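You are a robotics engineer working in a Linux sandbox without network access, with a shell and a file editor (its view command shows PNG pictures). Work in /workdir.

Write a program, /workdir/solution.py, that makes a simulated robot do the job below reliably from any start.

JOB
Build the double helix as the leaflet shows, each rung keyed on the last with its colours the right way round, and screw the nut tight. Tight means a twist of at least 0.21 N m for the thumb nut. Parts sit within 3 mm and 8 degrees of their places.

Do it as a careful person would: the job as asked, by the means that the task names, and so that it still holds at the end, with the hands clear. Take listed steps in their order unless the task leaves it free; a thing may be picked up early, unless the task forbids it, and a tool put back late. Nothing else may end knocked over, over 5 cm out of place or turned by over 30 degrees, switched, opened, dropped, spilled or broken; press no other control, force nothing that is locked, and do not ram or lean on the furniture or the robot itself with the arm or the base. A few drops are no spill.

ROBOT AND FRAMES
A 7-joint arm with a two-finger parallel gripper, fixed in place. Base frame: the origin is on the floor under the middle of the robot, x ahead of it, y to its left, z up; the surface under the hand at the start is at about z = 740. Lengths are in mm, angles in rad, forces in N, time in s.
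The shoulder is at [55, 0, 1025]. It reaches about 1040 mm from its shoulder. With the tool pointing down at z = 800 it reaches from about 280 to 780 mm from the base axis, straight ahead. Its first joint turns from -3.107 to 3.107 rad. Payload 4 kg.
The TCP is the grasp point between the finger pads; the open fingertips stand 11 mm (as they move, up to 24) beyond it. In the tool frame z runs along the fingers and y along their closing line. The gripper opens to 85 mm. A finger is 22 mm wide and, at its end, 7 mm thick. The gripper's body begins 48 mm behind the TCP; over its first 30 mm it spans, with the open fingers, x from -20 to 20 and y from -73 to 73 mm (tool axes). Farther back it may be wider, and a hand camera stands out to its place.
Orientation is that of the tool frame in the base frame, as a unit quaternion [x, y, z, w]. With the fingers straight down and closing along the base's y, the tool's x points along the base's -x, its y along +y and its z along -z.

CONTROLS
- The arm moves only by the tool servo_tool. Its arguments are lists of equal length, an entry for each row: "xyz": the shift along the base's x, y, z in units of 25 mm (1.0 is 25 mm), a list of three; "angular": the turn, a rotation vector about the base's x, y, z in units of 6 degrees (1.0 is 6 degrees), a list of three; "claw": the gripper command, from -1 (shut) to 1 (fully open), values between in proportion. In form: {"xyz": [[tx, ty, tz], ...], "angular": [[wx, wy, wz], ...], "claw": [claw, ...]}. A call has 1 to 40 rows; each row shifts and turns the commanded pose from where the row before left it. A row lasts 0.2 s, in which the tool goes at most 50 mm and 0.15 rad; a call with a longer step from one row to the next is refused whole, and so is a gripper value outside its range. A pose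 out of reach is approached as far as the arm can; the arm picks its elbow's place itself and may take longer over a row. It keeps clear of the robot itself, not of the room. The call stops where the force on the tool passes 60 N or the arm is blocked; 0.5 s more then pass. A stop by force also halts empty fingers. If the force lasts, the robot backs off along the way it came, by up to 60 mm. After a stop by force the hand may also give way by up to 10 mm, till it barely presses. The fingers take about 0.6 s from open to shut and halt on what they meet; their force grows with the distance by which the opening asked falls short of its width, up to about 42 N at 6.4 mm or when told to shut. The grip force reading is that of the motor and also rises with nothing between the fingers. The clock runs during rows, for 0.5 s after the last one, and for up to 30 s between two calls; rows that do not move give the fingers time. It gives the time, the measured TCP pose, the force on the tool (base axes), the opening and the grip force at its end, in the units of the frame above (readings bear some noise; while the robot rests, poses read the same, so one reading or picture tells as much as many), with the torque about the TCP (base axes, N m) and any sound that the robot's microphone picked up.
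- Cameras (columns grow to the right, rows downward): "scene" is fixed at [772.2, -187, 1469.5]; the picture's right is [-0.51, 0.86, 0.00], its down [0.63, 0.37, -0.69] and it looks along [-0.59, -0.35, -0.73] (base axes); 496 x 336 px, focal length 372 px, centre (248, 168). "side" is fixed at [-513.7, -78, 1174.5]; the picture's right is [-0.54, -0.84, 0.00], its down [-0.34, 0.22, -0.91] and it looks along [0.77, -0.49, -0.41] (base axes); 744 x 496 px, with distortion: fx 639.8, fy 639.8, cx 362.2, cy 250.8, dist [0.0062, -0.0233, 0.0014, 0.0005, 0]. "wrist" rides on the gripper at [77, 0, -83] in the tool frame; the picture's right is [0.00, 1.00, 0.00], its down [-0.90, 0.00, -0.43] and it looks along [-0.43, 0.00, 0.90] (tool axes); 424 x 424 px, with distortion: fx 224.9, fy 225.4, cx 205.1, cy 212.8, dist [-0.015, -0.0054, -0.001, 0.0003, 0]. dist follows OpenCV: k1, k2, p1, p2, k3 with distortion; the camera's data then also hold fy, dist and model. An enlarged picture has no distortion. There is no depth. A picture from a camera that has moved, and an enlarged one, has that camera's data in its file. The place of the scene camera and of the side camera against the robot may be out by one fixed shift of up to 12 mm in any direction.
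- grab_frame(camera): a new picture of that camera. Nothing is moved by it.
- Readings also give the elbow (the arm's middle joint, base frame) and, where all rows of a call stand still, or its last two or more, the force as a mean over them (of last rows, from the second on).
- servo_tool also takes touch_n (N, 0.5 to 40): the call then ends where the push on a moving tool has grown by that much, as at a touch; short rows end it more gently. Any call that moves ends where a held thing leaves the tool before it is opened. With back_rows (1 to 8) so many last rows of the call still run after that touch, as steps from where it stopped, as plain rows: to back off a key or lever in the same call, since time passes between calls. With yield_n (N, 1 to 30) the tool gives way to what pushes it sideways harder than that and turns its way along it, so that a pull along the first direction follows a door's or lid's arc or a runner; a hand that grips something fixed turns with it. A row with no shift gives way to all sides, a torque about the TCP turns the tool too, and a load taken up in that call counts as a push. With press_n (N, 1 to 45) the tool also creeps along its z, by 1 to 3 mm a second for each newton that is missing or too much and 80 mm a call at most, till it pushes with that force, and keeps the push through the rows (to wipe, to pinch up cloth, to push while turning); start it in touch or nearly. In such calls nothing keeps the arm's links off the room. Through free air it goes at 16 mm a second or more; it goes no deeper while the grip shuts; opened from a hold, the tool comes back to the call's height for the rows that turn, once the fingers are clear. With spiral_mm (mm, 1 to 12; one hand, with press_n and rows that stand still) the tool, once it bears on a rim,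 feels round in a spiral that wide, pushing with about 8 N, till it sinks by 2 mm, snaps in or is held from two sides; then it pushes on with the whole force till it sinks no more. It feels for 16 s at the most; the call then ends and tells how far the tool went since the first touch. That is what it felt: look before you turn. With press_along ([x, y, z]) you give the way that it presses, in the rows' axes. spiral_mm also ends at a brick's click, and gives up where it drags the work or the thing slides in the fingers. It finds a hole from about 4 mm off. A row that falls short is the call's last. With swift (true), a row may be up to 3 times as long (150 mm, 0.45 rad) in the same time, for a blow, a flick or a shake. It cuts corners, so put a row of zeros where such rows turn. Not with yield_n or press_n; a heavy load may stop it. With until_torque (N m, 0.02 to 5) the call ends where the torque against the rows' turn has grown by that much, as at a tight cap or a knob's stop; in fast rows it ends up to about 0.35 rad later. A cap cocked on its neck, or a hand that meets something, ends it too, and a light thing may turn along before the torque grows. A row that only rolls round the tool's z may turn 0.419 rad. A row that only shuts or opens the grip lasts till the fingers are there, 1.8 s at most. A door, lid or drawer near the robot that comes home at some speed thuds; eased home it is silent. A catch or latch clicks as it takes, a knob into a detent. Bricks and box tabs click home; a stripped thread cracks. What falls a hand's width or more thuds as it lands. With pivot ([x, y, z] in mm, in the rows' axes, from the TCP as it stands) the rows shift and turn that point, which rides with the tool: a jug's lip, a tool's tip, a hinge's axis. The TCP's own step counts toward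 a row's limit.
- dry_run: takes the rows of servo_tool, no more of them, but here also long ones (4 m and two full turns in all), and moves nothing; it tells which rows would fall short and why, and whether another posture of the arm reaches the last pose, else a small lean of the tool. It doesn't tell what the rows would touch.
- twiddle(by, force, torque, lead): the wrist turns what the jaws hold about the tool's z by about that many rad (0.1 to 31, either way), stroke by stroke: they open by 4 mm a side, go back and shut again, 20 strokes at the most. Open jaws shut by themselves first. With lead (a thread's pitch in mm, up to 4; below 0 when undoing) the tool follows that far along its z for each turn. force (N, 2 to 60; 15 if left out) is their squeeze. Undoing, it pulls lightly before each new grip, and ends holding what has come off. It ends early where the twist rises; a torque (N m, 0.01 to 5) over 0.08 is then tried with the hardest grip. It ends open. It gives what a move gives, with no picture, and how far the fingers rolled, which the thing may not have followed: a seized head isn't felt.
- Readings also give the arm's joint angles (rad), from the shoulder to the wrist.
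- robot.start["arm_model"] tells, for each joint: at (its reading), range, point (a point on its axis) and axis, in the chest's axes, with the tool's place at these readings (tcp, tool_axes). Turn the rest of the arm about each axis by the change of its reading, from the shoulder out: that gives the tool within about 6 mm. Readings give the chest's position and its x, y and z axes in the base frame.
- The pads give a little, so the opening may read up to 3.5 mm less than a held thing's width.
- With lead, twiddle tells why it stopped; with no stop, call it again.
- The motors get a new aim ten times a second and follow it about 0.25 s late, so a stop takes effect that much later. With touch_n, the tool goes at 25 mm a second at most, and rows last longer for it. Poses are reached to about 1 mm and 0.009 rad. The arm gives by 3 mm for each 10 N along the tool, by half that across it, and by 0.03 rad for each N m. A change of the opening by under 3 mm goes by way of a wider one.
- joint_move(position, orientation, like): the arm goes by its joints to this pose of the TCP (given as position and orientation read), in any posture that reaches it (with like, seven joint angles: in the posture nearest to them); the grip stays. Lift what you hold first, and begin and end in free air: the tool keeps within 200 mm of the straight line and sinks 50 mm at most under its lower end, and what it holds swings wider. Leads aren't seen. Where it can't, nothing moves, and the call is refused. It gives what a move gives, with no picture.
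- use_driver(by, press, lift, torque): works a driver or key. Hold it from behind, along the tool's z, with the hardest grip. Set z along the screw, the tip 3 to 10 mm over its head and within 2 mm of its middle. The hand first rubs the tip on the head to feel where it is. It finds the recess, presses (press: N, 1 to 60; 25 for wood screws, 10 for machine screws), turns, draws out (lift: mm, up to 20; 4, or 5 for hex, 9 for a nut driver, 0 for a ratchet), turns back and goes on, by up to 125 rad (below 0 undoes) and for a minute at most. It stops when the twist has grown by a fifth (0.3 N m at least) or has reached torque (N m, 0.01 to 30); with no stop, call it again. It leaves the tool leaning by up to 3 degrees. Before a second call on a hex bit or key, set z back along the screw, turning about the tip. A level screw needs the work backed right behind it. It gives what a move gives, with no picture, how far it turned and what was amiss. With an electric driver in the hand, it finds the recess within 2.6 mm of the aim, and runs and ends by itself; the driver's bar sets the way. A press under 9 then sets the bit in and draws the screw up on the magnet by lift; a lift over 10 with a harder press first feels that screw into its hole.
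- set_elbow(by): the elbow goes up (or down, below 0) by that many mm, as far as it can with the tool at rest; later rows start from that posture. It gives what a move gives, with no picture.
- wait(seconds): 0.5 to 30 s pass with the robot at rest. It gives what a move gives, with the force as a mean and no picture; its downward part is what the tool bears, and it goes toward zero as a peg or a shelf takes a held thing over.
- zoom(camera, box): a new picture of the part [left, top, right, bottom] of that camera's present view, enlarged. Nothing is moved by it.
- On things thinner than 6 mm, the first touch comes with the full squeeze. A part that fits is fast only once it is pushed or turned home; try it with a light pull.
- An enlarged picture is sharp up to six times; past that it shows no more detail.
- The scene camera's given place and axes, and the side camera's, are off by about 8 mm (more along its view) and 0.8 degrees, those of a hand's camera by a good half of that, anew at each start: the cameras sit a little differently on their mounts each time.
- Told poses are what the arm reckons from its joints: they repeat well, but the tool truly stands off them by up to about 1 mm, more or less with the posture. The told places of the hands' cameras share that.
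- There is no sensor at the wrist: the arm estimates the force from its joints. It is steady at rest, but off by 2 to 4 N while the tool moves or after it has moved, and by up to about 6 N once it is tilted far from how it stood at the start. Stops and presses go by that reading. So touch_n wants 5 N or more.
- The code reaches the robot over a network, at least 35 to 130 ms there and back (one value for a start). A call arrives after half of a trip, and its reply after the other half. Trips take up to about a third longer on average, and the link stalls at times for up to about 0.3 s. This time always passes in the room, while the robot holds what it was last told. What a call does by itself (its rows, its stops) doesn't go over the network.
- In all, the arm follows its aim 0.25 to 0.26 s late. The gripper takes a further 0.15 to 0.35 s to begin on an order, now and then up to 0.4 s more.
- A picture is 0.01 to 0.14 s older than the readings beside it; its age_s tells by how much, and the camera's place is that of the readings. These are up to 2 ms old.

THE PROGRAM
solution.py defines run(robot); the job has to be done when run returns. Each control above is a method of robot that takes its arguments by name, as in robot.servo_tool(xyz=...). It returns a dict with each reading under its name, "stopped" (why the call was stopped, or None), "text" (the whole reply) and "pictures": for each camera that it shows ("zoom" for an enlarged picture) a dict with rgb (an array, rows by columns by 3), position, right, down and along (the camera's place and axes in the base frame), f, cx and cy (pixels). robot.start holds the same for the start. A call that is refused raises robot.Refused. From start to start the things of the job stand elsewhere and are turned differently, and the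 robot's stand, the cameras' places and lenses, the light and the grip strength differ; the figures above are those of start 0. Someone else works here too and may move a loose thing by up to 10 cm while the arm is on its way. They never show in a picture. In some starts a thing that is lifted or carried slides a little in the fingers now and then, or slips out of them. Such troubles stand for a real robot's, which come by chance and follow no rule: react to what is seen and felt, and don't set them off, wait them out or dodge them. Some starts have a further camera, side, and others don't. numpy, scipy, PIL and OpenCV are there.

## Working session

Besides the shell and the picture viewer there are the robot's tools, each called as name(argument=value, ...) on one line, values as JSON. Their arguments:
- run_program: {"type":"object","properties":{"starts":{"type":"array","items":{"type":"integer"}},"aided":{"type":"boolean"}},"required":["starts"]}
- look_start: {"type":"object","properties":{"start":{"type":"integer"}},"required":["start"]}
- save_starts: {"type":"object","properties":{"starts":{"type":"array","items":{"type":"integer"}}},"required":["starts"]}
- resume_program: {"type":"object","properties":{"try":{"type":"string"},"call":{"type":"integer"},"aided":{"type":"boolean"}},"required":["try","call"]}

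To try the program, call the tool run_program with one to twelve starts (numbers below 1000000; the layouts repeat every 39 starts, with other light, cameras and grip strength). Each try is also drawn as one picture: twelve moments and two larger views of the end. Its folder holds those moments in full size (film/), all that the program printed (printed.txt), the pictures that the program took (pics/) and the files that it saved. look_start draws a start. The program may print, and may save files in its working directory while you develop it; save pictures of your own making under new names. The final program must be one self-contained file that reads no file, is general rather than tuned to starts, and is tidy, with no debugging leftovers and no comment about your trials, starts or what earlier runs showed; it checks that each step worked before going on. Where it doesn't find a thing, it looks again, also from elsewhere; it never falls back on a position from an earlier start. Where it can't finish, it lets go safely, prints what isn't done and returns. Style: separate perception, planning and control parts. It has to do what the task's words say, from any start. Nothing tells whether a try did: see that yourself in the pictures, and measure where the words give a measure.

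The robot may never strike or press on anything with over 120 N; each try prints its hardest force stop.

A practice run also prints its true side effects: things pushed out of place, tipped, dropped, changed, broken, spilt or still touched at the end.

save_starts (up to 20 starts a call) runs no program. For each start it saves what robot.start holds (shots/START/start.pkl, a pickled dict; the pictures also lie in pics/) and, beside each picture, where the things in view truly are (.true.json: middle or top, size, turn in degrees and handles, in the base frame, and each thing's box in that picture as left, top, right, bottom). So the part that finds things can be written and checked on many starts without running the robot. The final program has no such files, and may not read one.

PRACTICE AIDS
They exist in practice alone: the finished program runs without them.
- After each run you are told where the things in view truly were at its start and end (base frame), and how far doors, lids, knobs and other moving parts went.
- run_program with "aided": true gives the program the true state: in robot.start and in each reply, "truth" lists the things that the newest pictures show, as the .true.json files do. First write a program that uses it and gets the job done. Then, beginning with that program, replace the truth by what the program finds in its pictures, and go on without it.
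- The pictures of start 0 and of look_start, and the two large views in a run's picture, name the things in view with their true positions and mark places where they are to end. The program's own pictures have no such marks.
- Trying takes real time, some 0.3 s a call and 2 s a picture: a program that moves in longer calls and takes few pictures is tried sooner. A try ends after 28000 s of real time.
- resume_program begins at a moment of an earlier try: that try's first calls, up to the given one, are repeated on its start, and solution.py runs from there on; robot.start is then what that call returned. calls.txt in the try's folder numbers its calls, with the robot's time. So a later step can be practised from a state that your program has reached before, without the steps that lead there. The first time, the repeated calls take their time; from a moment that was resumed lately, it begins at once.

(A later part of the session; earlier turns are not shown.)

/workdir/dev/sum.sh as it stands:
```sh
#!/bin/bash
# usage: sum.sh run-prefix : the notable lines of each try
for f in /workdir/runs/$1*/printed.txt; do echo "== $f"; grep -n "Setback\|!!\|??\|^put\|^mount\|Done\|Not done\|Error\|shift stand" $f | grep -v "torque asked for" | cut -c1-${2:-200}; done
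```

run_program(starts=[6,7,8,9,10,11,12,15])

```text
start 6: the program ran to its end; ended at 734 s after 430 calls; force stops 0; side effects: none; picture: runs/022_start6/film.png
truly, at the start (base frame, mm): helix stand middle [216.0, -550.0, 847.0], turned -83.0 degrees; red and yellow rung middle [251.0, -364.0, 753.0], turned -57.0 degrees; green and blue rung middle [-90.0, -483.0, 753.0], turned 114.0 degrees; red and yellow rung middle [81.0, -534.0, 753.0], turned -97.0 degrees; green and blue rung middle [510.0, -392.0, 753.0], turned 92.0 degrees; green and blue rung middle [143.0, -395.0, 753.0], turned -90.0 degrees; red and yellow rung middle [351.0, -498.0, 753.0], turned 94.0 degrees; green and blue rung middle [45.0, -365.0, 753.0], turned 66.0 degrees; red and yellow rung middle [-3.0, -553.0, 753.0], turned -90.0 degrees; red and yellow rung middle [474.0, -560.0, 753.0], turned -119.0 degrees; green and blue rung middle [379.0, -354.0, 753.0], turned -108.0 degrees; thumb nut middle [589.0, -460.0, 749.0], turned -137.0 degrees
truly, at the end (base frame, mm): helix stand middle [216.0, -550.0, 847.0], turned -83.0 degrees; red and yellow rung middle [217.0, -550.0, 812.0], turned 169.0 degrees; green and blue rung middle [216.0, -551.0, 846.0], turned -120.0 degrees; red and yellow rung middle [216.0, -550.0, 863.0], turned 97.0 degrees; green and blue rung middle [216.0, -550.0, 829.0], turned -154.0 degrees; green and blue rung middle [216.0, -551.0, 931.0], turned 61.0 degrees; red and yellow rung middle [217.0, -550.0, 914.0], turned -155.0 degrees; green and blue rung middle [216.0, -551.0, 795.0], turned -47.0 degrees; red and yellow rung middle [216.0, -550.0, 897.0], turned -11.0 degrees; red and yellow rung middle [216.0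, -551.0, 778.0], turned -83.0 degrees; green and blue rung middle [217.0, -550.0, 880.0], turned 133.0 degrees; thumb nut middle [216.0, -550.0, 949.0], turned 115.0 degrees; helix leaflet middle [330.0, -794.0, 873.0], turned -165.0 degrees
95 <-5.5 1.7 8.4|0.1 -0.0 89.9>
shut t508 <589.4 -460.7 766.0|-0.0 0.1 -32.6> e[ 0.1  0.2 -0.4] F[-0.2, 0.7, -0.1] o30.8 j[-0.6  1.3  0.5  0.6 -0.5  1.3  0.3]  
#113 held held 0.99 <-0.1 0.3 25.3|0.5 -0.4 -135.0>
travel True t516 <217.0 -549.8 1024.2|0.9 -0.2 -74.2> e[0.8 0.8 0.1] F[1.9, 0.5, -0.9] o30.8 j[-1.   0.7  0.7  1.  -0.4  1.6  0.3]   [649.97 1.50 1.00 0.01]
#114 held held 1.00 <-0.2 0.4 25.3|0.6 -0.5 -135.0>
#115 stand stand 0.92 0.81 <216.0 -550.3 741.1|-0.0 0.1 -82.8>
top rung 0.83 <0.3 0.0 -1.3|0.1 0.0 0.2>
#116 held held 0.99 <-0.0 0.3 25.5|0.6 -0.4 -135.0>
over tip t520 <216.0 -551.0 983.6|0.9 -0.2 -74.2> e[-0.1 -0.1  0. ] F[0.3, 1.2, 0.3] o30.8 j[-1.   0.7  0.7  1.1 -0.5  1.4  0.3]   <-0.2 -0.0 0.1|-0.2 -0.0 0.0>
#117 held held 0.98 <-0.2 0.5 25.1|0.5 -0.3 -134.8>
threaded t521 <216.3 -550.6 973.0|0.7 -0.2 -74.2> e[0.2 0.2 0. ] F[1.3, 1.1, -0.2] o30.8 j[-1.   0.7  0.7  1.1 -0.5  1.4  0.3] stopped in row 4: the force on the tool changed by as much as was asked; the commanded pose now lies on the row's line,   206.85
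#118 nut_on_rod nut on rod 0.95 <-0.9 -0.1 205.2|-0.1 0.0 79.2>
nut 205.23 t544 <216.1 -550.3 971.5|-0.3 0.0 106.1> e[0. 0. 0.] F[-0.5, 0.4, 0.2] o45.9 j[-0.8  0.8  1.1  1.1 -0.7  1.5 -2.7]  ['fingers rolled: 6.283', 'strokes: 3']
#119 nut_on_rod nut on rod 0.99 <-0.9 -0.0 203.1|-0.1 0.0 78.7>
nut 203.11 t605 <216.7 -550.1 970.3|0.6 0.4 138.3> e[0. 0. 0.] F[-0.6, 0.6, -0.2] o44.8 j[-0.9  0.8  0.9  1.2 -0.6  1.4 -2.2]  ['fingers rolled: 12.008', 'strokes: 5']
#120 nut_on_rod nut on rod 0.99 <-0.8 -0.1 200.6|-0.1 -0.1 81.1>
nut 200.63 t664 <215.8 -550.0 967.2|-0.2 0.1 170.7> e[0. 0. 0.] F[0.4, 0.9, -0.6] o44.8 j[-1.   0.7  0.7  1.1 -0.5  1.4 -1.7]  ['fingers rolled: 12.008', 'strokes: 5']
!! t720 <216.1 -549.4 966.5|0.0 -0.4 -81.1> e[0. 0. 0.] F[0.6, 1.0, -0.1] o44.8 j[-1.2  0.7  0.3  1.1 -0.2  1.3  0. ] the twist at the wrist rose to the torque asked for ['fingers rolled: 8.412', 'strokes: 5']
#121 nut_on_rod nut on rod 0.99 <-0.1 0.0 199.0|0.1 -0.0 82.3>
nut 198.99 t720 <216.1 -549.4 966.5|0.0 -0.4 -81.1> e[0. 0. 0.] F[0.6, 1.0, -0.1] o44.8 j[-1.2  0.7  0.3  1.1 -0.2  1.3  0. ] the twist at the wrist rose to the torque asked for ['fingers rolled: 8.412', 'strokes: 5']
!! t733 <216.2 -550.7 966.3|0.1 0.1 -85.8> e[0. 0. 0.] F[0.3, 0.7, 0.0] o44.8 j[-1.1  0.7  0.3  1.1 -0.2  1.3 -0.1] the twist at the wrist rose to the torque asked for ['fingers rolled: 0.017', 'strokes: 2']
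Done: all rungs sit in their places and the nut is tight.

start 7: the program ran to its end; ended at 865 s after 503 calls; force stops 0; side effects: none; picture: runs/022_start7/film.png
truly, at the start (base frame, mm): helix stand middle [168.0, -537.0, 847.0], turned -170.0 degrees; red and yellow rung middle [312.0, -459.0, 753.0], turned -93.0 degrees; green and blue rung middle [-163.0, -547.0, 753.0], turned 89.0 degrees; red and yellow rung middle [40.0, -602.0, 753.0], turned -100.0 degrees; green and blue rung middle [519.0, -477.0, 753.0], turned 119.0 degrees; green and blue rung middle [40.0, -441.0, 753.0], turned -94.0 degrees; red and yellow rung middle [302.0, -601.0, 753.0], turned 83.0 degrees; green and blue rung middle [-70.0, -410.0, 753.0], turned 64.0 degrees; red and yellow rung middle [-38.0, -721.0, 753.0], turned -88.0 degrees; red and yellow rung middle [376.0, -594.0, 753.0], turned -95.0 degrees; green and blue rung middle [388.0, -409.0, 753.0], turned -78.0 degrees; thumb nut middle [556.0, -591.0, 749.0], turned 103.0 degrees; helix leaflet middle [284.0, -801.0, 873.0], turned 173.0 degrees
truly, at the end (base frame, mm): helix stand middle [169.0, -537.0, 847.0], turned -170.0 degrees; red and yellow rung middle [169.0, -537.0, 914.0], turned 120.0 degrees; green and blue rung middle [168.0, -537.0, 931.0], turned -24.0 degrees; red and yellow rung middle [169.0, -537.0, 778.0], turned -171.0 degrees; green and blue rung middle [169.0, -537.0, 795.0], turned -134.0 degrees; green and blue rung middle [168.0, -537.0, 846.0], turned 156.0 degrees; red and yellow rung middle [169.0, -537.0, 812.0], turned 82.0 degrees; green and blue rung middle [168.0, -537.0, 880.0], turned 48.0 degrees; red and yellow rung middle [168.0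, -537.0, 863.0], turned 13.0 degrees; red and yellow rung middle [169.0, -537.0, 897.0], turned -96.0 degrees; green and blue rung middle [169.0, -537.0, 829.0], turned 120.0 degrees; thumb nut middle [169.0, -537.0, 949.0], turned 83.0 degrees; helix leaflet middle [284.0, -801.0, 873.0], turned 173.0 degrees
.1 j[-0.9  0.9 -0.   1.3  0.   1.   0.1]   [595.35 1.01 0.85 0.11]
#127 neighbours #128 measure measure nut 0.96 <-0.7 -0.3 0.4|0.0 0.0 -0.1>
shut t640 <428.4 -457.2 766.0|-0.1 0.1 -45.0> e[ 0.5  0.  -0. ] F[0.6, -2.3, 2.5] o32.0 j[-0.9  0.9 -0.   1.3  0.   0.9  0.1]  
#129 held held 0.97 <-0.4 -0.1 26.1|0.0 0.2 -134.9>
travel True t647 <168.0 -536.8 1024.8|-0.3 -0.2 -78.6> e[0.4 0.1 0.2] F[2.1, -1.0, 0.3] o32.0 j[-1.3  0.6  0.1  1.1 -0.1  1.4  0. ]   [628.18 1.44 0.99 -0.00]
#130 held held 0.96 <-0.4 -0.1 25.8|0.1 0.2 -134.9>
#131 stand stand 0.89 0.86 <167.9 -536.6 739.6|-0.0 -0.0 -167.2>
top rung 0.89 <0.5 0.3 -0.5|-0.2 -0.1 -0.1>
#132 held held 0.99 <-0.3 -0.1 25.9|0.1 0.2 -134.9>
over tip t652 <167.6 -536.5 982.0|-0.3 -0.2 -78.6> e[-0.2  0.2 -0.2] F[-0.2, 0.5, 0.2] o32.0 j[-1.3  0.6  0.1  1.2 -0.1  1.3  0. ]   <0.0 0.7 -0.5|0.1 0.2 0.1>
#133 held held 0.99 <-0.3 -0.2 25.6|0.2 -0.0 -134.8>
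threaded t653 <168.4 -537.2 972.9|0.1 0.1 -78.6> e[ 0.3 -0.2  1.9] F[-1.1, 0.0, 4.9] o32.0 j[-1.3  0.6  0.1  1.2 -0.1  1.3  0.1]   207.63
#134 nut_on_rod nut on rod 0.98 <-0.1 -0.1 206.4|0.0 0.1 163.5>
nut 206.39 t676 <168.2 -536.1 972.1|0.2 0.1 101.4> e[0. 0. 0.] F[1.3, -1.6, 1.9] o48.1 j[-0.9  0.8  1.   1.3 -0.6  1.4 -2.7]  ['fingers rolled: 6.283', 'strokes: 3']
#135 nut_on_rod nut on rod 0.97 <-0.2 -0.0 203.7|0.0 0.1 165.4>
nut 203.66 t736 <168.7 -536.4 969.1|0.2 0.3 133.8> e[0. 0. 0.] F[0.7, -0.1, 0.8] o47.5 j[-0.9  0.7  0.9  1.3 -0.6  1.4 -2.2]  ['fingers rolled: 12.008', 'strokes: 5']
#136 nut_on_rod nut on rod 0.96 <-0.1 -0.0 201.5|-0.1 0.1 167.7>
nut 201.52 t796 <168.3 -536.5 967.0|0.2 0.5 165.8> e[0. 0. 0.] F[-0.1, -0.5, 0.1] o47.5 j[-1.   0.7  0.8  1.3 -0.5  1.4 -1.7]  ['fingers rolled: 12.008', 'strokes: 5']
!! t851 <168.4 -536.6 967.0|0.1 0.4 -73.4> e[0. 0. 0.] F[1.1, -0.5, -1.1] o47.5 j[-1.2  0.6  0.3  1.2 -0.2  1.3  0.2] the twist at the wrist rose to the torque asked for ['fingers rolled: 8.186', 'strokes: 5']
#137 nut_on_rod nut on rod 0.94 <-0.6 -0.1 199.9|0.3 0.1 168.6>
nut 199.90 t851 <168.4 -536.6 967.0|0.1 0.4 -73.4> e[0. 0. 0.] F[1.1, -0.5, -1.1] o47.5 j[-1.2  0.6  0.3  1.2 -0.2  1.3  0.2] the twist at the wrist rose to the torque asked for ['fingers rolled: 8.186', 'strokes: 5']
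!! t864 <168.7 -537.5 965.9|-0.1 -0.1 -74.0> e[0. 0. 0.] F[-0.7, -1.2, -0.6] o45.5 j[-1.2  0.6  0.3  1.2 -0.2  1.3  0.2] the twist at the wrist rose to the torque asked for ['fingers rolled: 0.0', 'strokes: 2']
Done: all rungs sit in their places and the nut is tight.

start 8: the program ran to its end; ended at 813 s after 453 calls; force stops 0; side effects: none; picture: runs/022_start8/film.png
truly, at the start (base frame, mm): helix stand middle [233.0, -564.0, 847.0], turned -178.0 degrees; red and yellow rung middle [265.0, -413.0, 753.0], turned -98.0 degrees; green and blue rung middle [-80.0, -447.0, 753.0], turned 115.0 degrees; red and yellow rung middle [93.0, -615.0, 753.0], turned -85.0 degrees; green and blue rung middle [539.0, -511.0, 753.0], turned 99.0 degrees; green and blue rung middle [99.0, -421.0, 753.0], turned -107.0 degrees; red and yellow rung middle [357.0, -567.0, 753.0], turned 90.0 degrees; green and blue rung middle [20.0, -467.0, 753.0], turned 86.0 degrees; red and yellow rung middle [13.0, -606.0, 753.0], turned -87.0 degrees; red and yellow rung middle [471.0, -656.0, 753.0], turned -71.0 degrees; green and blue rung middle [363.0, -432.0, 753.0], turned -77.0 degrees; thumb nut middle [385.0, -699.0, 749.0], turned -143.0 degrees
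truly, at the end (base frame, mm): helix stand middle [233.0, -564.0, 847.0], turned -178.0 degrees; red and yellow rung middle [233.0, -565.0, 914.0], turned 109.0 degrees; green and blue rung middle [233.0, -565.0, 931.0], turned -35.0 degrees; red and yellow rung middle [233.0, -565.0, 897.0], turned -106.0 degrees; green and blue rung middle [233.0, -564.0, 880.0], turned 39.0 degrees; green and blue rung middle [233.0, -565.0, 829.0], turned 110.0 degrees; red and yellow rung middle [233.0, -565.0, 812.0], turned 75.0 degrees; green and blue rung middle [233.0, -565.0, 795.0], turned -142.0 degrees; red and yellow rung middle [233.0, -564.0, 863.0], turned 2.0 degrees; red and yellow rung middle [233.0, -565.0, 778.0], turned -178.0 degrees; green and blue rung middle [233.0, -565.0, 846.0], turned 146.0 degrees; thumb nut middle [233.0, -564.0, 949.0], turned 28.0 degrees; helix leaflet middle [91.0, -875.0, 873.0], turned -164.0 degrees
0.0 0.2>
shut t588 <374.1 -485.2 765.5|-0.1 -0.1 -45.0> e[0.6 0.  0.2] F[-1.7, -1.5, 0.1] o30.8 j[-1.1  0.9 -0.2  1.3  0.2  0.9  0. ]  
#118 held held 0.95 <-0.6 0.1 26.3|-0.2 -0.2 45.0>
travel True t596 <233.6 -564.9 1023.3|0.1 -0.5 -72.9> e[ 0.6  0.2 -0.6] F[-1.4, -2.0, -2.2] o30.8 j[-1.3  0.7 -0.2  0.9  0.1  1.5 -0.1]   [665.18 1.53 1.00 -0.00]
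#119 held held 1.00 <-0.6 -0.1 26.1|-0.3 -0.2 44.9>
#120 stand stand 0.88 0.76 <232.9 -564.3 739.1|-0.1 0.0 -177.5>
top rung 0.84 <-0.3 -0.1 -0.6|-0.2 -0.0 0.0>
#121 held held 1.00 <-0.7 0.2 26.1|-0.3 -0.2 45.1>
over tip t600 <233.5 -564.9 982.4|0.1 -0.5 -72.9> e[0.1 0.  0.1] F[-1.2, -0.3, -0.1] o30.8 j[-1.3  0.7 -0.1  1.   0.1  1.4 -0.1]   <-0.2 0.3 0.2|0.2 -0.1 -0.0>
#122 held held 0.99 <-0.5 0.2 25.9|-0.4 -0.2 45.2>
threaded t602 <233.1 -565.0 972.4|0.1 -0.3 -72.9> e[-0.1 -0.   0. ] F[-1.2, -0.1, 0.2] o30.8 j[-1.3  0.7 -0.1  1.   0.1  1.4 -0.1] stopped in row 4: the force on the tool changed by as much as was asked; the commanded pose now lies on the row's line,   207.37
#123 nut_on_rod nut on rod 0.97 <-0.4 0.1 206.2|0.2 -0.0 177.1>
nut 206.17 t635 <233.0 -564.4 970.5|0.1 -0.8 -73.2> e[0. 0. 0.] F[-1.1, -2.8, 0.3] o46.4 j[-1.3  0.7  0.   1.  -0.   1.4  0. ]  ['fingers rolled: 6.283', 'strokes: 4']
#124 nut_on_rod nut on rod 0.98 <0.2 -0.0 203.5|-0.1 -0.0 175.7>
nut 203.49 t685 <233.2 -565.3 969.2|-0.7 0.1 139.1> e[0. 0. 0.] F[0.4, -0.7, 0.5] o45.6 j[-1.   0.8  0.7  1.  -0.5  1.5 -2.3]  ['fingers rolled: 12.008', 'strokes: 5']
#125 nut_on_rod nut on rod 0.98 <0.1 0.0 201.3|-0.0 -0.1 177.2>
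nut 201.33 t744 <233.3 -564.8 965.6|-0.9 -0.1 171.6> e[0. 0. 0.] F[-2.3, 0.0, -1.1] o44.8 j[-1.   0.8  0.7  1.  -0.5  1.5 -1.7]  ['fingers rolled: 12.008', 'strokes: 5']
!! t799 <233.0 -564.3 966.3|-0.4 -0.0 -80.3> e[0. 0. 0.] F[-1.2, -1.8, -2.1] o44.8 j[-1.2  0.7  0.3  1.  -0.2  1.4 -0. ] the twist at the wrist rose to the torque asked for ['fingers rolled: 8.412', 'strokes: 5']
#126 nut_on_rod nut on rod 0.94 <-0.2 0.0 199.6|0.2 0.0 179.0>
nut 199.65 t799 <233.0 -564.3 966.3|-0.4 -0.0 -80.3> e[0. 0. 0.] F[-1.2, -1.8, -2.1] o44.8 j[-1.2  0.7  0.3  1.  -0.2  1.4 -0. ] the twist at the wrist rose to the torque asked for ['fingers rolled: 8.412', 'strokes: 5']
!! t811 <233.0 -564.6 965.5|-0.0 -0.2 -83.7> e[0. 0. 0.] F[-0.8, -1.7, -0.9] o44.8 j[-1.2  0.7  0.3  1.  -0.2  1.4 -0.1] the twist at the wrist rose to the torque asked for ['fingers rolled: 0.017', 'strokes: 2']
Done: all rungs sit in their places and the nut is tight.

start 9: the program ran to its end; ended at 788 s after 456 calls; force stops 0; side effects: none; picture: runs/022_start9/film.png
truly, at the start (base frame, mm): helix stand middle [462.0, -352.0, 847.0], turned -140.0 degrees; red and yellow rung middle [392.0, -189.0, 753.0], turned -59.0 degrees; green and blue rung middle [192.0, -502.0, 752.0], turned -43.0 degrees; red and yellow rung middle [391.0, -445.0, 753.0], turned -45.0 degrees; green and blue rung middle [686.0, -97.0, 753.0], turned 145.0 degrees; green and blue rung middle [282.0, -311.0, 753.0], turned -54.0 degrees; red and yellow rung middle [551.0, -262.0, 753.0], turned 129.0 degrees; green and blue rung middle [225.0, -388.0, 753.0], turned 112.0 degrees; red and yellow rung middle [351.0, -552.0, 753.0], turned -55.0 degrees; red and yellow rung middle [639.0, -206.0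, 753.0], turned -34.0 degrees; green and blue rung middle [521.0, -76.0, 753.0], turned -88.0 degrees; thumb nut middle [644.0, 1.0, 749.0], turned 31.0 degrees; helix leaflet middle [651.0, -443.0, 873.0], turned -135.0 degrees
truly, at the end (base frame, mm): helix stand middle [462.0, -352.0, 847.0], turned -140.0 degrees; red and yellow rung middle [461.0, -351.0, 812.0], turned 112.0 degrees; green and blue rung middle [462.0, -352.0, 829.0], turned 148.0 degrees; red and yellow rung middle [462.0, -352.0, 778.0], turned -140.0 degrees; green and blue rung middle [462.0, -352.0, 880.0], turned 76.0 degrees; green and blue rung middle [462.0, -351.0, 846.0], turned -176.0 degrees; red and yellow rung middle [462.0, -352.0, 914.0], turned 148.0 degrees; green and blue rung middle [462.0, -352.0, 795.0], turned -104.0 degrees; red and yellow rung middle [462.0, -351.0, 863.0], turned 40.0 degrees; red and yellow rung middle [462.0, -352.0, 897.0], turned -68.0 degrees; green and blue rung middle [462.0, -352.0, 931.0], turned 3.0 degrees; thumb nut middle [462.0, -352.0, 949.0], turned -28.0 degrees; helix leaflet middle [651.0, -443.0, 873.0], turned -135.0 degrees
 -0.7|0.0 0.0 0.1>
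shut t563 <644.1 1.8 766.5|-0.1 -0.0 -14.1> e[-0.6  0.4  0.5] F[0.6, 0.7, 0.3] o32.0 j[ 0.2  1.   0.4  1.3 -0.4  0.9  0.1]  
#117 held held 1.00 <-0.0 0.3 26.1|0.4 -0.0 -14.6>
travel True t571 <462.6 -351.5 1024.0|-0.3 -0.1 -40.9> e[-0.3 -0.1 -1.2] F[-0.5, 1.1, -0.5] o32.0 j[-0.4  0.6  0.7  1.2 -0.4  1.5  0.3]   [617.12 1.42 0.99 -0.01]
#118 held held 0.99 <0.6 0.2 26.2|0.4 -0.1 -14.7>
#119 stand stand 0.90 0.81 <462.3 -351.7 740.4|-0.1 0.0 -140.2>
top rung 0.89 <-0.2 0.2 -1.2|-0.1 0.0 -0.2>
#120 held held 0.99 <0.5 -0.1 26.2|0.5 -0.1 -14.7>
over tip t575 <462.3 -351.4 983.4|-0.3 -0.1 -41.3> e[ 0.1  0.1 -0.1] F[-0.6, -0.2, 0.9] o32.0 j[-0.4  0.6  0.7  1.3 -0.4  1.4  0.3]   <0.2 0.3 -0.2|0.1 0.0 -0.1>
#121 held held 1.00 <0.6 0.1 26.2|0.4 -0.0 -14.5>
threaded t577 <462.2 -351.3 973.6|-0.3 -0.1 -41.3> e[ 0.1  0.2 -0. ] F[-0.6, -0.1, 0.0] o32.0 j[-0.4  0.6  0.7  1.3 -0.4  1.3  0.3] stopped in row 4: the force on the tool changed by as much as was asked; the commanded pose now lies on the row's line,   206.98
#122 nut_on_rod nut on rod 0.96 <-0.2 -0.9 205.8|-0.0 -0.2 143.4>
nut 205.76 t599 <462.2 -351.3 972.3|0.3 0.2 138.9> e[0. 0. 0.] F[0.0, 1.0, -1.1] o47.5 j[-0.2  0.8  1.1  1.3 -0.7  1.4 -2.6]  ['fingers rolled: 6.283', 'strokes: 3']
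#123 nut_on_rod nut on rod 0.99 <0.0 -0.8 203.5|-0.1 -0.1 145.4>
nut 203.47 t660 <462.0 -351.5 970.9|-0.1 -0.0 171.3> e[0. 0. 0.] F[-0.3, 0.4, -0.8] o47.5 j[-0.3  0.7  0.8  1.3 -0.5  1.4 -2.2]  ['fingers rolled: 12.008', 'strokes: 5']
#124 nut_on_rod nut on rod 0.98 <0.3 -0.7 201.0|-0.1 -0.1 147.3>
nut 201.05 t719 <461.7 -351.2 967.7|0.6 0.7 -156.2> e[0. 0. 0.] F[-0.8, 0.1, 1.9] o47.5 j[-0.4  0.6  0.7  1.3 -0.4  1.3 -1.7]  ['fingers rolled: 12.008', 'strokes: 5']
!! t772 <462.3 -351.7 966.7|-0.4 0.3 -70.4> e[0. 0. 0.] F[-0.2, 0.6, -0.6] o47.5 j[-0.6  0.6  0.3  1.3 -0.2  1.3 -0.4] the twist at the wrist rose to the torque asked for ['fingers rolled: 7.906', 'strokes: 5']
#125 nut_on_rod nut on rod 0.99 <0.3 -0.3 199.4|0.1 0.1 146.0>
nut 199.37 t772 <462.3 -351.7 966.7|-0.4 0.3 -70.4> e[0. 0. 0.] F[-0.2, 0.6, -0.6] o47.5 j[-0.6  0.6  0.3  1.3 -0.2  1.3 -0.4] the twist at the wrist rose to the torque asked for ['fingers rolled: 7.906', 'strokes: 5']
!! t786 <461.8 -352.1 965.9|0.4 -0.1 -94.2> e[0. 0. 0.] F[0.8, 0.1, 0.2] o47.5 j[-0.5  0.6  0.4  1.3 -0.2  1.3 -0.7] the twist at the wrist rose to the torque asked for ['fingers rolled: 0.262', 'strokes: 2']
Done: all rungs sit in their places and the nut is tight.

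start 10: the program ran to its end; ended at 791 s after 436 calls; force stops 0; side effects: none; picture: runs/022_start10/film.png
truly, at the start (base frame, mm): helix stand middle [501.0, -393.0, 847.0], turned -37.0 degrees; red and yellow rung middle [475.0, -190.0, 752.0], turned -49.0 degrees; green and blue rung middle [314.0, -651.0, 752.0], turned 144.0 degrees; red and yellow rung middle [419.0, -491.0, 753.0], turned -56.0 degrees; green and blue rung middle [657.0, -116.0, 753.0], turned 174.0 degrees; green and blue rung middle [320.0, -334.0, 753.0], turned -76.0 degrees; red and yellow rung middle [582.0, -290.0, 753.0], turned 122.0 degrees; green and blue rung middle [214.0, -461.0, 753.0], turned 124.0 degrees; red and yellow rung middle [404.0, -628.0, 753.0], turned -38.0 degrees; red and yellow rung middle [720.0, -276.0, 753.0], turned -27.0 degrees; green and blue rung middle [522.0, -131.0, 753.0], turned -55.0 degrees; thumb nut middle [794.0, -208.0, 749.0], turned -138.0 degrees
truly, at the end (base frame, mm): helix stand middle [501.0, -394.0, 847.0], turned -37.0 degrees; red and yellow rung middle [502.0, -394.0, 863.0], turned 143.0 degrees; green and blue rung middle [502.0, -393.0, 880.0], turned 178.0 degrees; red and yellow rung middle [502.0, -394.0, 778.0], turned -37.0 degrees; green and blue rung middle [502.0, -394.0, 931.0], turned 106.0 degrees; green and blue rung middle [501.0, -394.0, 829.0], turned -109.0 degrees; red and yellow rung middle [501.0, -394.0, 812.0], turned -145.0 degrees; green and blue rung middle [502.0, -393.0, 795.0], turned -1.0 degrees; red and yellow rung middle [501.0, -394.0, 897.0], turned 34.0 degrees; red and yellow rung middle [501.0, -394.0, 914.0], turned -110.0 degrees; green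 and blue rung middle [502.0, -394.0, 846.0], turned -73.0 degrees; thumb nut middle [501.0, -394.0, 949.0], turned -170.0 degrees; helix leaflet middle [764.0, -524.0, 873.0], turned -144.0 degrees
-0.6 0.4|0.0 0.0 -0.3>
shut t559 <621.9 -173.6 766.0|-0.3 -0.0 -15.1> e[-0.2 -0.1  0.2] F[0.1, 0.9, 0.7] o30.8 j[-0.7  1.1 -0.8  1.3  0.8  1.1 -0.5]  
#113 held held 0.99 <-0.2 -0.4 26.5|0.3 0.3 -74.7>
travel True t566 <501.0 -393.6 1024.9|-0.4 -0.3 -41.5> e[-0.3  0.2 -0.2] F[0.4, 2.0, 0.9] o30.8 j[-1.   0.8 -0.8  0.9  0.6  1.6 -0.3]   [666.75 1.54 1.00 -0.00]
#114 held held 1.00 <0.1 -0.1 26.1|0.4 0.1 -74.8>
#115 stand stand 0.92 0.86 <501.2 -393.4 739.6|-0.0 0.1 -37.1>
top rung 0.87 <0.7 -0.1 -0.4|-0.1 -0.2 -0.3>
#116 held held 1.00 <-0.4 0.0 26.3|0.3 0.2 -74.9>
over tip t571 <502.3 -394.4 983.2|-0.4 -0.3 -41.9> e[ 0.2 -0.3  0.1] F[0.3, -0.8, -0.3] o30.8 j[-1.   0.8 -0.8  1.   0.6  1.5 -0.3]   <-0.2 -1.0 0.3|-0.0 0.1 -0.0>
#117 held held 0.99 <-0.1 -0.2 25.8|0.4 0.2 -75.9>
threaded t572 <501.6 -393.3 972.9|-0.3 -0.2 -42.1> e[-0.3  0.3  0. ] F[-0.7, 0.5, 2.2] o30.8 j[-1.   0.8 -0.8  1.   0.6  1.5 -0.3] stopped in row 4: the force on the tool changed by as much as was asked; the commanded pose now lies on the row's line,   207.44
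#118 nut_on_rod nut on rod 0.99 <0.1 -0.0 206.1|0.1 0.0 47.8>
nut 206.10 t605 <501.3 -393.2 971.1|-0.5 -0.8 -41.5> e[0. 0. 0.] F[1.1, 0.4, 1.4] o45.6 j[-0.9  0.7 -0.3  1.   0.2  1.4 -0.1]  ['fingers rolled: 6.283', 'strokes: 4']
#119 nut_on_rod nut on rod 0.93 <-0.1 -0.2 203.5|-0.2 0.1 49.6>
nut 203.49 t657 <501.4 -393.4 968.9|-0.2 -0.4 170.5> e[0. 0. 0.] F[-2.1, 0.7, -0.3] o44.4 j[-0.5  0.8  0.6  1.  -0.4  1.5 -2.3]  ['fingers rolled: 12.008', 'strokes: 5']
#120 nut_on_rod nut on rod 0.98 <-0.1 -0.2 201.1|0.1 0.0 52.6>
nut 201.11 t716 <501.3 -393.6 968.0|-0.2 -0.3 -157.2> e[0. 0. 0.] F[-0.7, -0.1, 0.4] o44.8 j[-0.5  0.8  0.6  1.  -0.4  1.4 -1.8]  ['fingers rolled: 12.008', 'strokes: 5']
!! t777 <501.2 -393.5 964.5|0.3 -0.0 -47.4> e[0. 0. 0.] F[-0.4, 0.3, 1.2] o44.4 j[-0.7  0.7  0.1  1.  -0.1  1.4 -0. ] the twist at the wrist rose to the torque asked for ['fingers rolled: 8.238', 'strokes: 6']
#121 nut_on_rod nut on rod 0.93 <-0.2 0.2 199.8|0.1 0.2 26.1>
nut 199.79 t777 <501.2 -393.5 964.5|0.3 -0.0 -47.4> e[0. 0. 0.] F[-0.4, 0.3, 1.2] o44.4 j[-0.7  0.7  0.1  1.  -0.1  1.4 -0. ] the twist at the wrist rose to the torque asked for ['fingers rolled: 8.238', 'strokes: 6']
!! t790 <501.6 -393.6 965.4|0.1 0.1 -57.1> e[0. 0. 0.] F[-0.1, 1.2, 1.0] o44.8 j[-0.6  0.7  0.2  1.  -0.1  1.4 -0.2] the twist at the wrist rose to the torque asked for ['fingers rolled: 0.017', 'strokes: 2']
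Done: all rungs sit in their places and the nut is tight.

start 11: the program ran to its end; ended at 786 s after 444 calls; force stops 0; side effects: none; picture: runs/022_start11/film.png
truly, at the start (base frame, mm): helix stand middle [133.0, -528.0, 847.0], turned -82.0 degrees; red and yellow rung middle [260.0, -540.0, 753.0], turned -91.0 degrees; green and blue rung middle [-186.0, -631.0, 753.0], turned 82.0 degrees; red and yellow rung middle [41.0, -716.0, 752.0], turned -164.0 degrees; green and blue rung middle [433.0, -581.0, 753.0], turned 94.0 degrees; green and blue rung middle [-7.0, -535.0, 753.0], turned -71.0 degrees; red and yellow rung middle [258.0, -684.0, 753.0], turned 90.0 degrees; green and blue rung middle [-116.0, -548.0, 753.0], turned 91.0 degrees; red and yellow rung middle [-95.0, -690.0, 753.0], turned -86.0 degrees; red and yellow rung middle [334.0, -765.0, 753.0], turned -94.0 degrees; green and blue rung middle [349.0, -506.0, 753.0], turned -107.0 degrees; thumb nut middle [473.0, -691.0, 749.0], turned 108.0 degrees
truly, at the end (base frame, mm): helix stand middle [133.0, -528.0, 847.0], turned -82.0 degrees; red and yellow rung middle [133.0, -529.0, 778.0], turned -82.0 degrees; green and blue rung middle [133.0, -529.0, 931.0], turned 63.0 degrees; red and yellow rung middle [133.0, -529.0, 897.0], turned -9.0 degrees; green and blue rung middle [133.0, -529.0, 829.0], turned -152.0 degrees; green and blue rung middle [132.0, -529.0, 846.0], turned -116.0 degrees; red and yellow rung middle [133.0, -529.0, 863.0], turned 100.0 degrees; green and blue rung middle [133.0, -529.0, 880.0], turned 136.0 degrees; red and yellow rung middle [133.0, -529.0, 812.0], turned 171.0 degrees; red and yellow rung middle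 [133.0, -529.0, 914.0], turned -153.0 degrees; green and blue rung middle [133.0, -529.0, 795.0], turned -45.0 degrees; thumb nut middle [133.0, -528.0, 949.0], turned 151.0 degrees; helix leaflet middle [51.0, -885.0, 873.0], turned 176.0 degrees
 -0.2, 0.1] o47.6 j[-1.   0.9  0.4  1.3 -0.3  1.   0. ]   [595.51 1.01 0.85 -0.18]
#113 neighbours #114 measure measure nut 0.95 <-1.3 0.9 0.2|0.0 -0.0 -0.2>
shut t567 <311.5 -530.6 765.3|0.0 0.2 -75.5> e[0.1 0.  0.2] F[0.1, -0.2, 1.4] o30.7 j[-1.   1.   0.3  1.3 -0.3  0.9  0. ]  
#115 held held 1.00 <-0.6 0.2 26.1|0.7 -0.3 -165.3>
travel True t573 <132.5 -530.0 1024.1|0.8 0.1 -82.5> e[ 0.2 -0.   0.5] F[0.1, -0.3, 0.0] o30.7 j[-1.2  0.6  0.4  1.2 -0.2  1.4  0.2]   [617.61 1.42 0.99 0.01]
#116 held held 1.00 <-0.0 0.4 26.1|0.9 -0.4 -165.7>
#117 stand stand 0.95 0.88 <132.0 -528.8 739.0|-0.1 0.1 -79.8>
top rung 0.86 <0.5 0.2 -0.6|0.2 -0.0 -0.2>
#118 held held 0.99 <-0.5 0.4 26.2|0.9 -0.3 -165.7>
over tip t577 <132.7 -529.5 982.0|0.8 0.1 -82.5> e[ 0.1  0.  -0.1] F[0.8, -0.8, 1.3] o30.7 j[-1.2  0.6  0.4  1.3 -0.2  1.3  0.2]   <0.0 -0.3 -0.2|0.1 0.0 0.1>
#119 held held 1.00 <-0.4 0.3 25.8|1.2 -0.1 -165.9>
threaded t578 <132.4 -529.1 972.1|1.1 0.0 -82.8> e[0.  0.4 1.4] F[2.0, 1.2, 4.1] o30.7 j[-1.2  0.6  0.4  1.3 -0.3  1.3  0.2]   207.35
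#120 nut_on_rod nut on rod 0.98 <-0.5 0.2 206.1|-0.1 0.1 78.8>
nut 206.11 t601 <132.5 -529.2 970.7|-0.6 0.2 97.1> e[0. 0. 0.] F[-0.4, 0.4, -0.1] o45.5 j[-0.9  0.8  1.1  1.3 -0.7  1.4 -2.6]  ['fingers rolled: 6.283', 'strokes: 3']
#121 nut_on_rod nut on rod 0.94 <-0.6 0.2 203.6|-0.0 0.1 81.5>
nut 203.60 t661 <132.4 -528.2 968.4|0.4 -0.6 129.4> e[0. 0. 0.] F[-0.6, -0.2, 0.1] o44.5 j[-0.9  0.7  1.   1.3 -0.6  1.4 -2.2]  ['fingers rolled: 12.008', 'strokes: 5']
#122 nut_on_rod nut on rod 0.97 <-0.7 0.1 201.5|-0.1 -0.0 83.2>
nut 201.50 t720 <132.7 -528.2 966.2|0.8 -0.2 161.7> e[0. 0. 0.] F[0.2, -1.3, 0.0] o44.7 j[-1.   0.7  0.8  1.3 -0.5  1.3 -1.7]  ['fingers rolled: 12.008', 'strokes: 5']
!! t772 <132.5 -528.6 965.7|0.8 0.1 -136.3> e[0. 0. 0.] F[0.6, 0.6, 0.9] o44.7 j[-1.1  0.6  0.6  1.3 -0.3  1.3 -0.7] the twist at the wrist rose to the torque asked for ['fingers rolled: 7.906', 'strokes: 5']
#123 nut_on_rod nut on rod 0.98 <-0.3 0.3 199.7|0.2 -0.1 85.2>
nut 199.73 t772 <132.5 -528.6 965.7|0.8 0.1 -136.3> e[0. 0. 0.] F[0.6, 0.6, 0.9] o44.7 j[-1.1  0.6  0.6  1.3 -0.3  1.3 -0.7] the twist at the wrist rose to the torque asked for ['fingers rolled: 7.906', 'strokes: 5']
!! t785 <132.7 -528.4 964.7|0.1 -0.0 -140.8> e[0. 0. 0.] F[0.4, -1.7, 0.0] o44.7 j[-1.1  0.6  0.6  1.3 -0.3  1.3 -0.8] the twist at the wrist rose to the torque asked for ['fingers rolled: 0.017', 'strokes: 2']
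Done: all rungs sit in their places and the nut is tight.

start 12: the program ran to its end; ended at 795 s after 437 calls; force stops 0; side effects: none; picture: runs/022_start12/film.png
truly, at the start (base frame, mm): helix stand middle [181.0, -592.0, 847.0], turned 101.0 degrees; red and yellow rung middle [258.0, -414.0, 753.0], turned -117.0 degrees; green and blue rung middle [-116.0, -464.0, 752.0], turned 79.0 degrees; red and yellow rung middle [44.0, -574.0, 753.0], turned -82.0 degrees; green and blue rung middle [458.0, -426.0, 753.0], turned 87.0 degrees; green and blue rung middle [58.0, -433.0, 752.0], turned -175.0 degrees; red and yellow rung middle [307.0, -607.0, 753.0], turned 87.0 degrees; green and blue rung middle [-44.0, -445.0, 753.0], turned 91.0 degrees; red and yellow rung middle [-44.0, -644.0, 753.0], turned -88.0 degrees; red and yellow rung middle [399.0, -581.0, 753.0], turned -91.0 degrees; green and blue rung middle [362.0, -397.0, 753.0], turned -91.0 degrees; thumb nut middle [462.0, -584.0, 749.0], turned -179.0 degrees
truly, at the end (base frame, mm): helix stand middle [181.0, -592.0, 847.0], turned 101.0 degrees; red and yellow rung middle [181.0, -592.0, 897.0], turned 173.0 degrees; green and blue rung middle [181.0, -592.0, 880.0], turned -43.0 degrees; red and yellow rung middle [181.0, -592.0, 914.0], turned 29.0 degrees; green and blue rung middle [181.0, -592.0, 829.0], turned 29.0 degrees; green and blue rung middle [182.0, -592.0, 795.0], turned 139.0 degrees; red and yellow rung middle [181.0, -592.0, 778.0], turned 102.0 degrees; green and blue rung middle [181.0, -592.0, 931.0], turned -115.0 degrees; red and yellow rung middle [181.0, -592.0, 863.0], turned -79.0 degrees; red and yellow rung middle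 [181.0, -592.0, 812.0], turned -7.0 degrees; green and blue rung middle [181.0, -592.0, 846.0], turned 65.0 degrees; thumb nut middle [181.0, -592.0, 949.0], turned 103.0 degrees; helix leaflet middle [298.0, -873.0, 873.0], turned 171.0 degrees
 o47.5 j[-1.1  1.3 -0.7  0.4  0.6  1.5  0. ]   [715.44 1.45 0.99 0.19]
#113 neighbours #114 measure measure nut 0.95 <0.7 -1.0 0.4|0.0 0.0 0.1>
shut t568 <462.0 -583.9 766.7|-0.2 -0.2 -44.6> e[0.2 0.  0.2] F[0.4, -3.2, 2.4] o31.9 j[-1.1  1.3 -0.7  0.5  0.7  1.4  0. ]  
#115 held held 1.00 <-0.3 -0.6 26.2|0.8 0.3 -45.2>
travel True t575 <181.1 -592.2 1025.1|-0.7 -0.3 -78.4> e[0.2 0.1 0. ] F[2.5, -2.6, -0.2] o31.7 j[-1.6  0.8 -0.7  0.8  0.5  1.6 -0.2]   [677.62 1.58 1.00 -0.01]
#116 held held 1.00 <-0.6 -0.2 25.5|0.5 0.1 -52.9>
#117 stand stand 0.93 0.86 <181.0 -591.5 740.3|0.1 -0.1 101.1>
top rung 0.84 <0.4 -0.0 -0.6|-0.2 -0.1 0.9>
#118 held held 1.00 <-0.3 -0.2 25.7|0.5 0.1 -53.6>
over tip t580 <181.1 -592.6 983.4|-0.2 -0.5 -86.8> e[-0.  -0.3  0.1] F[2.6, -1.8, 1.9] o31.7 j[-1.6  0.8 -0.7  0.9  0.5  1.5 -0.4]   <0.4 -0.6 0.4|0.0 -0.3 0.1>
#119 held held 1.00 <-0.4 -0.2 25.7|0.7 -0.1 -53.8>
threaded t581 <181.3 -592.4 973.3|-0.4 -0.6 -86.8> e[ 0.1 -0.5  1.8] F[2.2, -2.4, 4.9] o31.7 j[-1.6  0.8 -0.7  0.9  0.5  1.5 -0.4]   207.27
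#120 nut_on_rod nut on rod 0.99 <-0.5 0.2 206.2|0.1 0.1 -103.1>
nut 206.20 t614 <181.6 -592.2 971.8|-1.1 -0.4 -87.0> e[0. 0. 0.] F[1.5, -1.1, 0.5] o47.3 j[-1.4  0.8 -0.2  0.9  0.1  1.4 -0.2]  ['fingers rolled: 6.283', 'strokes: 4']
#121 nut_on_rod nut on rod 0.94 <0.2 0.2 203.8|0.0 0.1 -100.1>
nut 203.76 t664 <180.9 -591.8 970.1|-0.4 -0.5 125.0> e[0. 0. 0.] F[1.3, -1.6, 1.8] o47.3 j[-1.1  0.8  0.7  0.9 -0.5  1.5 -2.4]  ['fingers rolled: 12.008', 'strokes: 5']
#122 nut_on_rod nut on rod 0.99 <0.0 0.4 201.3|-0.0 -0.0 -96.8>
nut 201.28 t725 <181.1 -592.1 968.4|-0.5 -0.3 157.4> e[0. 0. 0.] F[1.7, -2.2, 0.8] o47.3 j[-1.1  0.8  0.7  1.  -0.5  1.5 -1.9]  ['fingers rolled: 12.008', 'strokes: 5']
!! t780 <181.1 -592.1 967.0|0.0 -0.6 -76.0> e[0. 0. 0.] F[0.4, -0.6, 0.7] o46.1 j[-1.3  0.8  0.2  1.  -0.2  1.4  0.1] the twist at the wrist rose to the torque asked for ['fingers rolled: 7.994', 'strokes: 5']
#123 nut_on_rod nut on rod 0.99 <-0.5 0.1 199.9|0.1 0.1 -105.4>
nut 199.95 t780 <181.1 -592.1 967.0|0.0 -0.6 -76.0> e[0. 0. 0.] F[0.4, -0.6, 0.7] o46.1 j[-1.3  0.8  0.2  1.  -0.2  1.4  0.1] the twist at the wrist rose to the torque asked for ['fingers rolled: 7.994', 'strokes: 5']
!! t794 <181.0 -592.8 965.9|-0.0 0.2 -97.3> e[0. 0. 0.] F[1.7, -1.5, 0.7] o46.3 j[-1.2  0.8  0.3  1.  -0.2  1.4 -0.2] the twist at the wrist rose to the torque asked for ['fingers rolled: 0.192', 'strokes: 2']
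Done: all rungs sit in their places and the nut is tight.

start 15: the program ran to its end; ended at 801 s after 444 calls; force stops 0; side effects: none; picture: runs/022_start15/film.png
truly, at the start (base frame, mm): helix stand middle [140.0, -688.0, 847.0], turned 91.0 degrees; red and yellow rung middle [144.0, -478.0, 753.0], turned -56.0 degrees; green and blue rung middle [-178.0, -572.0, 752.0], turned 118.0 degrees; red and yellow rung middle [13.0, -637.0, 753.0], turned -85.0 degrees; green and blue rung middle [448.0, -463.0, 753.0], turned 111.0 degrees; green and blue rung middle [9.0, -459.0, 753.0], turned -84.0 degrees; red and yellow rung middle [261.0, -667.0, 753.0], turned 84.0 degrees; green and blue rung middle [-68.0, -484.0, 753.0], turned 100.0 degrees; red and yellow rung middle [-60.0, -685.0, 753.0], turned -84.0 degrees; red and yellow rung middle [353.0, -714.0, 753.0], turned -77.0 degrees; green and blue rung middle [274.0, -470.0, 753.0], turned -108.0 degrees; thumb nut middle [425.0, -610.0, 749.0], turned -82.0 degrees
truly, at the end (base frame, mm): helix stand middle [134.0, -652.0, 847.0], turned 88.0 degrees; red and yellow rung middle [134.0, -652.0, 778.0], turned 88.0 degrees; green and blue rung middle [134.0, -652.0, 931.0], turned -129.0 degrees; red and yellow rung middle [133.0, -652.0, 863.0], turned -93.0 degrees; green and blue rung middle [133.0, -652.0, 846.0], turned 52.0 degrees; green and blue rung middle [134.0, -652.0, 829.0], turned 16.0 degrees; red and yellow rung middle [134.0, -652.0, 914.0], turned 15.0 degrees; green and blue rung middle [133.0, -652.0, 880.0], turned -57.0 degrees; red and yellow rung middle [134.0, -652.0, 897.0], turned 159.0 degrees; red and yellow rung middle [134.0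, -652.0, 812.0], turned -20.0 degrees; green and blue rung middle [134.0, -652.0, 795.0], turned 124.0 degrees; thumb nut middle [134.0, -652.0, 949.0], turned -163.0 degrees; helix leaflet middle [220.0, -922.0, 873.0], turned -179.0 degrees
8.0 j[-1.   1.2  0.3  0.5 -0.3  1.5 -0.1]   [715.83 1.45 0.99 -0.13]
#113 neighbours #114 measure measure nut 0.97 <-1.0 -1.5 2.9|0.0 0.0 -0.2>
shut t576 <424.6 -609.1 766.1|-0.2 -0.4 -66.9> e[ 0.4 -0.3  0.9] F[0.0, 0.3, 3.2] o30.7 j[-1.   1.3  0.3  0.5 -0.3  1.3 -0. ]  
#115 held held 1.00 <-0.1 -0.3 27.3|0.5 0.5 -75.0>
travel True t583 <133.6 -648.2 1024.7|-0.6 -0.4 -83.7> e[ 0.2  0.6 -0.5] F[0.4, -0.2, 2.0] o30.7 j[-1.4  1.   0.3  0.4 -0.3  1.8  0.1]   [721.18 1.78 0.98 -0.00]
#116 held held 0.99 <0.1 0.1 27.3|0.4 0.4 -75.0>
#117 stand stand 0.98 0.95 <133.7 -651.0 739.5|0.0 -0.1 88.3>
top rung 0.86 <-0.3 -0.4 -1.1|-0.0 -0.0 -0.1>
#118 held held 0.99 <-0.3 0.1 27.0|0.3 0.4 -74.9>
over tip t588 <134.5 -651.6 983.8|-0.2 0.1 -83.2> e[ 0.1 -0.   0.1] F[-0.9, -0.8, 2.0] o30.7 j[-1.4  1.   0.3  0.5 -0.3  1.7  0.1]   <0.4 0.1 0.3|0.3 -0.1 0.3>
#119 held held 0.99 <-0.1 0.1 27.1|0.0 0.6 -74.6>
threaded t589 <134.1 -651.3 973.4|-0.6 0.1 -83.7> e[-0.   0.2  1.4] F[-0.9, 0.3, 3.4] o30.7 j[-1.4  1.   0.4  0.6 -0.3  1.6  0.1]   206.78
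#120 nut_on_rod nut on rod 1.00 <0.3 -0.3 205.5|-0.0 -0.0 -100.6>
nut 205.46 t622 <134.3 -650.9 972.1|-0.7 -0.2 -83.7> e[0. 0. 0.] F[-0.4, 1.6, 2.6] o46.4 j[-1.4  0.9  0.3  0.6 -0.2  1.6  0.1]  ['fingers rolled: 6.283', 'strokes: 4']
#121 nut_on_rod nut on rod 0.98 <-0.7 -0.2 202.9|0.1 0.2 -99.5>
nut 202.91 t673 <134.0 -651.8 968.2|0.3 -0.4 129.1> e[0. 0. 0.] F[-1.0, 1.9, 1.0] o44.8 j[-1.3  1.   0.6  0.6 -0.5  1.6 -2.4]  ['fingers rolled: 12.008', 'strokes: 5']
#122 nut_on_rod nut on rod 1.00 <-0.3 -0.4 200.5|0.1 0.1 -98.5>
nut 200.50 t733 <133.9 -651.7 965.4|-0.2 -0.6 161.2> e[0. 0. 0.] F[-1.4, 0.6, 1.0] o44.8 j[-1.3  1.   0.5  0.6 -0.4  1.6 -1.9]  ['fingers rolled: 12.008', 'strokes: 5']
!! t787 <133.9 -652.4 964.0|0.2 -0.9 -90.3> e[0. 0. 0.] F[-0.5, 0.2, 1.4] o44.8 j[-1.4  0.9  0.2  0.7 -0.2  1.6 -0.1] the twist at the wrist rose to the torque asked for ['fingers rolled: 8.482', 'strokes: 5']
#123 nut_on_rod nut on rod 0.92 <0.2 -0.0 199.0|-0.0 0.1 -97.3>
nut 199.02 t787 <133.9 -652.4 964.0|0.2 -0.9 -90.3> e[0. 0. 0.] F[-0.5, 0.2, 1.4] o44.8 j[-1.4  0.9  0.2  0.7 -0.2  1.6 -0.1] the twist at the wrist rose to the torque asked for ['fingers rolled: 8.482', 'strokes: 5']
!! t799 <134.0 -651.3 964.5|0.0 -0.2 -94.2> e[0. 0. 0.] F[-0.5, 1.4, 0.6] o44.8 j[-1.4  0.9  0.2  0.6 -0.2  1.6 -0.1] the twist at the wrist rose to the torque asked for ['fingers rolled: 0.017', 'strokes: 2']
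Done: all rungs sit in their places and the nut is tight.
```

```bash
cd /workdir && ls runs/022_start6 && dev/sum.sh 022 170
```

```text
calls.txt
film
film.png
pics
printed.txt
snaps.pkl
solution.py
== /workdir/runs/022_start10/printed.txt
18:mount <0.5 -1.2 -7.2|-0.1 0.1 0.1> <501.3 -393.2 739.5|0.0 0.0 -37.1> [0.28 0.25 0.23 0.22 0.26]
206:put t545 <616.8 -178.4 767.4|-0.4 -22.9 44.7> e[0.3 0.1 1.5] F[-1.0, -0.3, 4.2] o32.0 j[-1.   1.2 -1.1  1.5  0.9  0.8  0.6]   <0.2 -0.2 0.0|0.1 0.0 -0.2>
229:Done: all rungs sit in their places and the nut is tight.
== /workdir/runs/022_start11/printed.txt
18:mount <-1.7 2.2 -1.1|0.4 -0.2 -0.0> <132.4 -528.8 739.0|0.0 0.0 -82.3> [0.42 0.28 0.25 0.22 0.39]
210:put t552 <307.4 -534.6 768.2|0.4 -22.9 45.2> e[-0.6 -0.7  1.5] F[1.0, -0.3, 2.3] o30.7 j[-1.5  1.1 -0.4  1.  -0.   1.2  2.1]   <-0.7 0.6 0.0|-0.0 0.2 0.0>
233:Done: all rungs sit in their places and the nut is tight.
== /workdir/runs/022_start12/printed.txt
18:mount <4.5 2.1 15.5|-0.1 -0.2 0.5> <180.9 -591.7 740.1|0.0 0.0 101.2> [0.28 0.22 0.20 0.25 0.24]
113:Setback: the red and yellow rung is not where it was seen.
233:Done: all rungs sit in their places and the nut is tight.
== /workdir/runs/022_start15/printed.txt
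18:mount <0.7 1.0 -1.8|0.2 0.1 0.1> <139.8 -687.4 739.4|0.0 0.0 91.2> [0.36 0.33 0.28 0.32 0.44]
21:shift stand <139.8 -687.4 739.4|0.0 0.0 91.2> <135.6 -651.7 739.4|0.0 0.0 91.2>
159:put t439 <3.6 -555.6 768.3|0.8 20.2 30.4> e[ 0.4 -0.2  1.5] F[-0.5, 0.0, 4.0] o14.1 j[-1.4  0.8  0.2  1.6  0.3  0.5  1.8]   <0.2 -0.4 0.1|0.1 0.2 0.1>
236:Done: all rungs sit in their places and the nut is tight.
== /workdir/runs/022_start6/printed.txt
18:mount <0.8 3.2 -12.2|-0.5 0.1 0.6> <216.1 -550.2 740.2|0.0 0.0 -82.8> [0.27 0.20 0.22 0.26 0.32]
135:put t345 <112.5 -444.0 767.1|-0.5 0.3 -149.7> e[-0.2 -0.2  1.7] F[0.3, 1.5, 4.6] o14.0 j[-0.9  0.9  0.9  1.9 -0.9  0.9 -0.4]   <0.2 0.2 0.3|0.2 0.2 -0.2>
230:Done: all rungs sit in their places and the nut is tight.
== /workdir/runs/022_start7/printed.txt
18:mount <0.3 0.0 -7.6|-0.0 -0.1 0.0> <167.7 -536.6 739.8|0.0 0.0 -170.0> [0.29 0.25 0.23 0.41 0.39]
48:Setback: the green and blue rung has slid in the fingers.
51:put t154 <12.9 -476.0 782.7|0.4 37.3 -149.9> e[-0.6  0.   0. ] F[2.7, -0.2, 3.5] o14.0 j[-1.9  1.1  0.1  1.2 -0.5  1.4 -0.4] stopped in row 9: the force on the tool ch
63:Setback: the fingers did not close on the green and blue rung.
239:put t626 <421.7 -458.9 768.6|-0.1 -22.9 20.1> e[0.5 0.  2. ] F[1.1, -0.3, 2.2] o30.1 j[-1.4  1.  -0.6  1.4  0.2  0.7  1.3]   <0.1 -0.5 0.5|0.1 -0.1 0.2>
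262:Done: all rungs sit in their places and the nut is tight.
== /workdir/runs/022_start8/printed.txt
18:mount <-2.6 -2.5 9.9|-0.2 -0.1 0.3> <233.0 -564.5 739.1|0.0 0.0 -177.4> [0.27 0.29 0.20 0.21 0.22]
63:put t191 <204.5 -424.4 766.5|0.2 -0.2 179.7> e[-0.1  0.1  2.2] F[-0.5, -2.2, 0.3] o14.0 j[-1.1  0.7  0.3  1.9 -0.3  0.6 -1.6]   <0.1 0.1 0.7|0.2 0.1 -0.2>
214:put t573 <379.9 -483.2 767.9|0.8 -23.6 -165.7> e[ 0.3 -0.4  1.7] F[-2.3, -1.8, 2.4] o30.8 j[-0.6  1.1  0.5  1.1 -0.1  1.2 -2. ]   <0.4 0.2 0.2|-0.1 0.1 -0.0>
237:Done: all rungs sit in their places and the nut is tight.
== /workdir/runs/022_start9/printed.txt
18:mount <3.1 -0.2 0.3|0.3 -0.2 -0.5> <462.3 -351.7 739.9|0.0 0.0 -140.2> [0.24 0.28 0.20 0.25 0.22]
42:Setback: the fingers did not close on the green and blue rung.
75:put t223 <476.4 -147.1 767.2|0.3 -0.3 59.9> e[ 0.1 -0.2  2.1] F[0.3, -0.5, 3.1] o14.0 j[-0.2  0.7  0.2  1.9 -0.3  0.6  1.6]   <-0.1 -0.1 0.7|-0.1 0.1 -0.3>
242:Done: all rungs sit in their places and the nut is tight.
```

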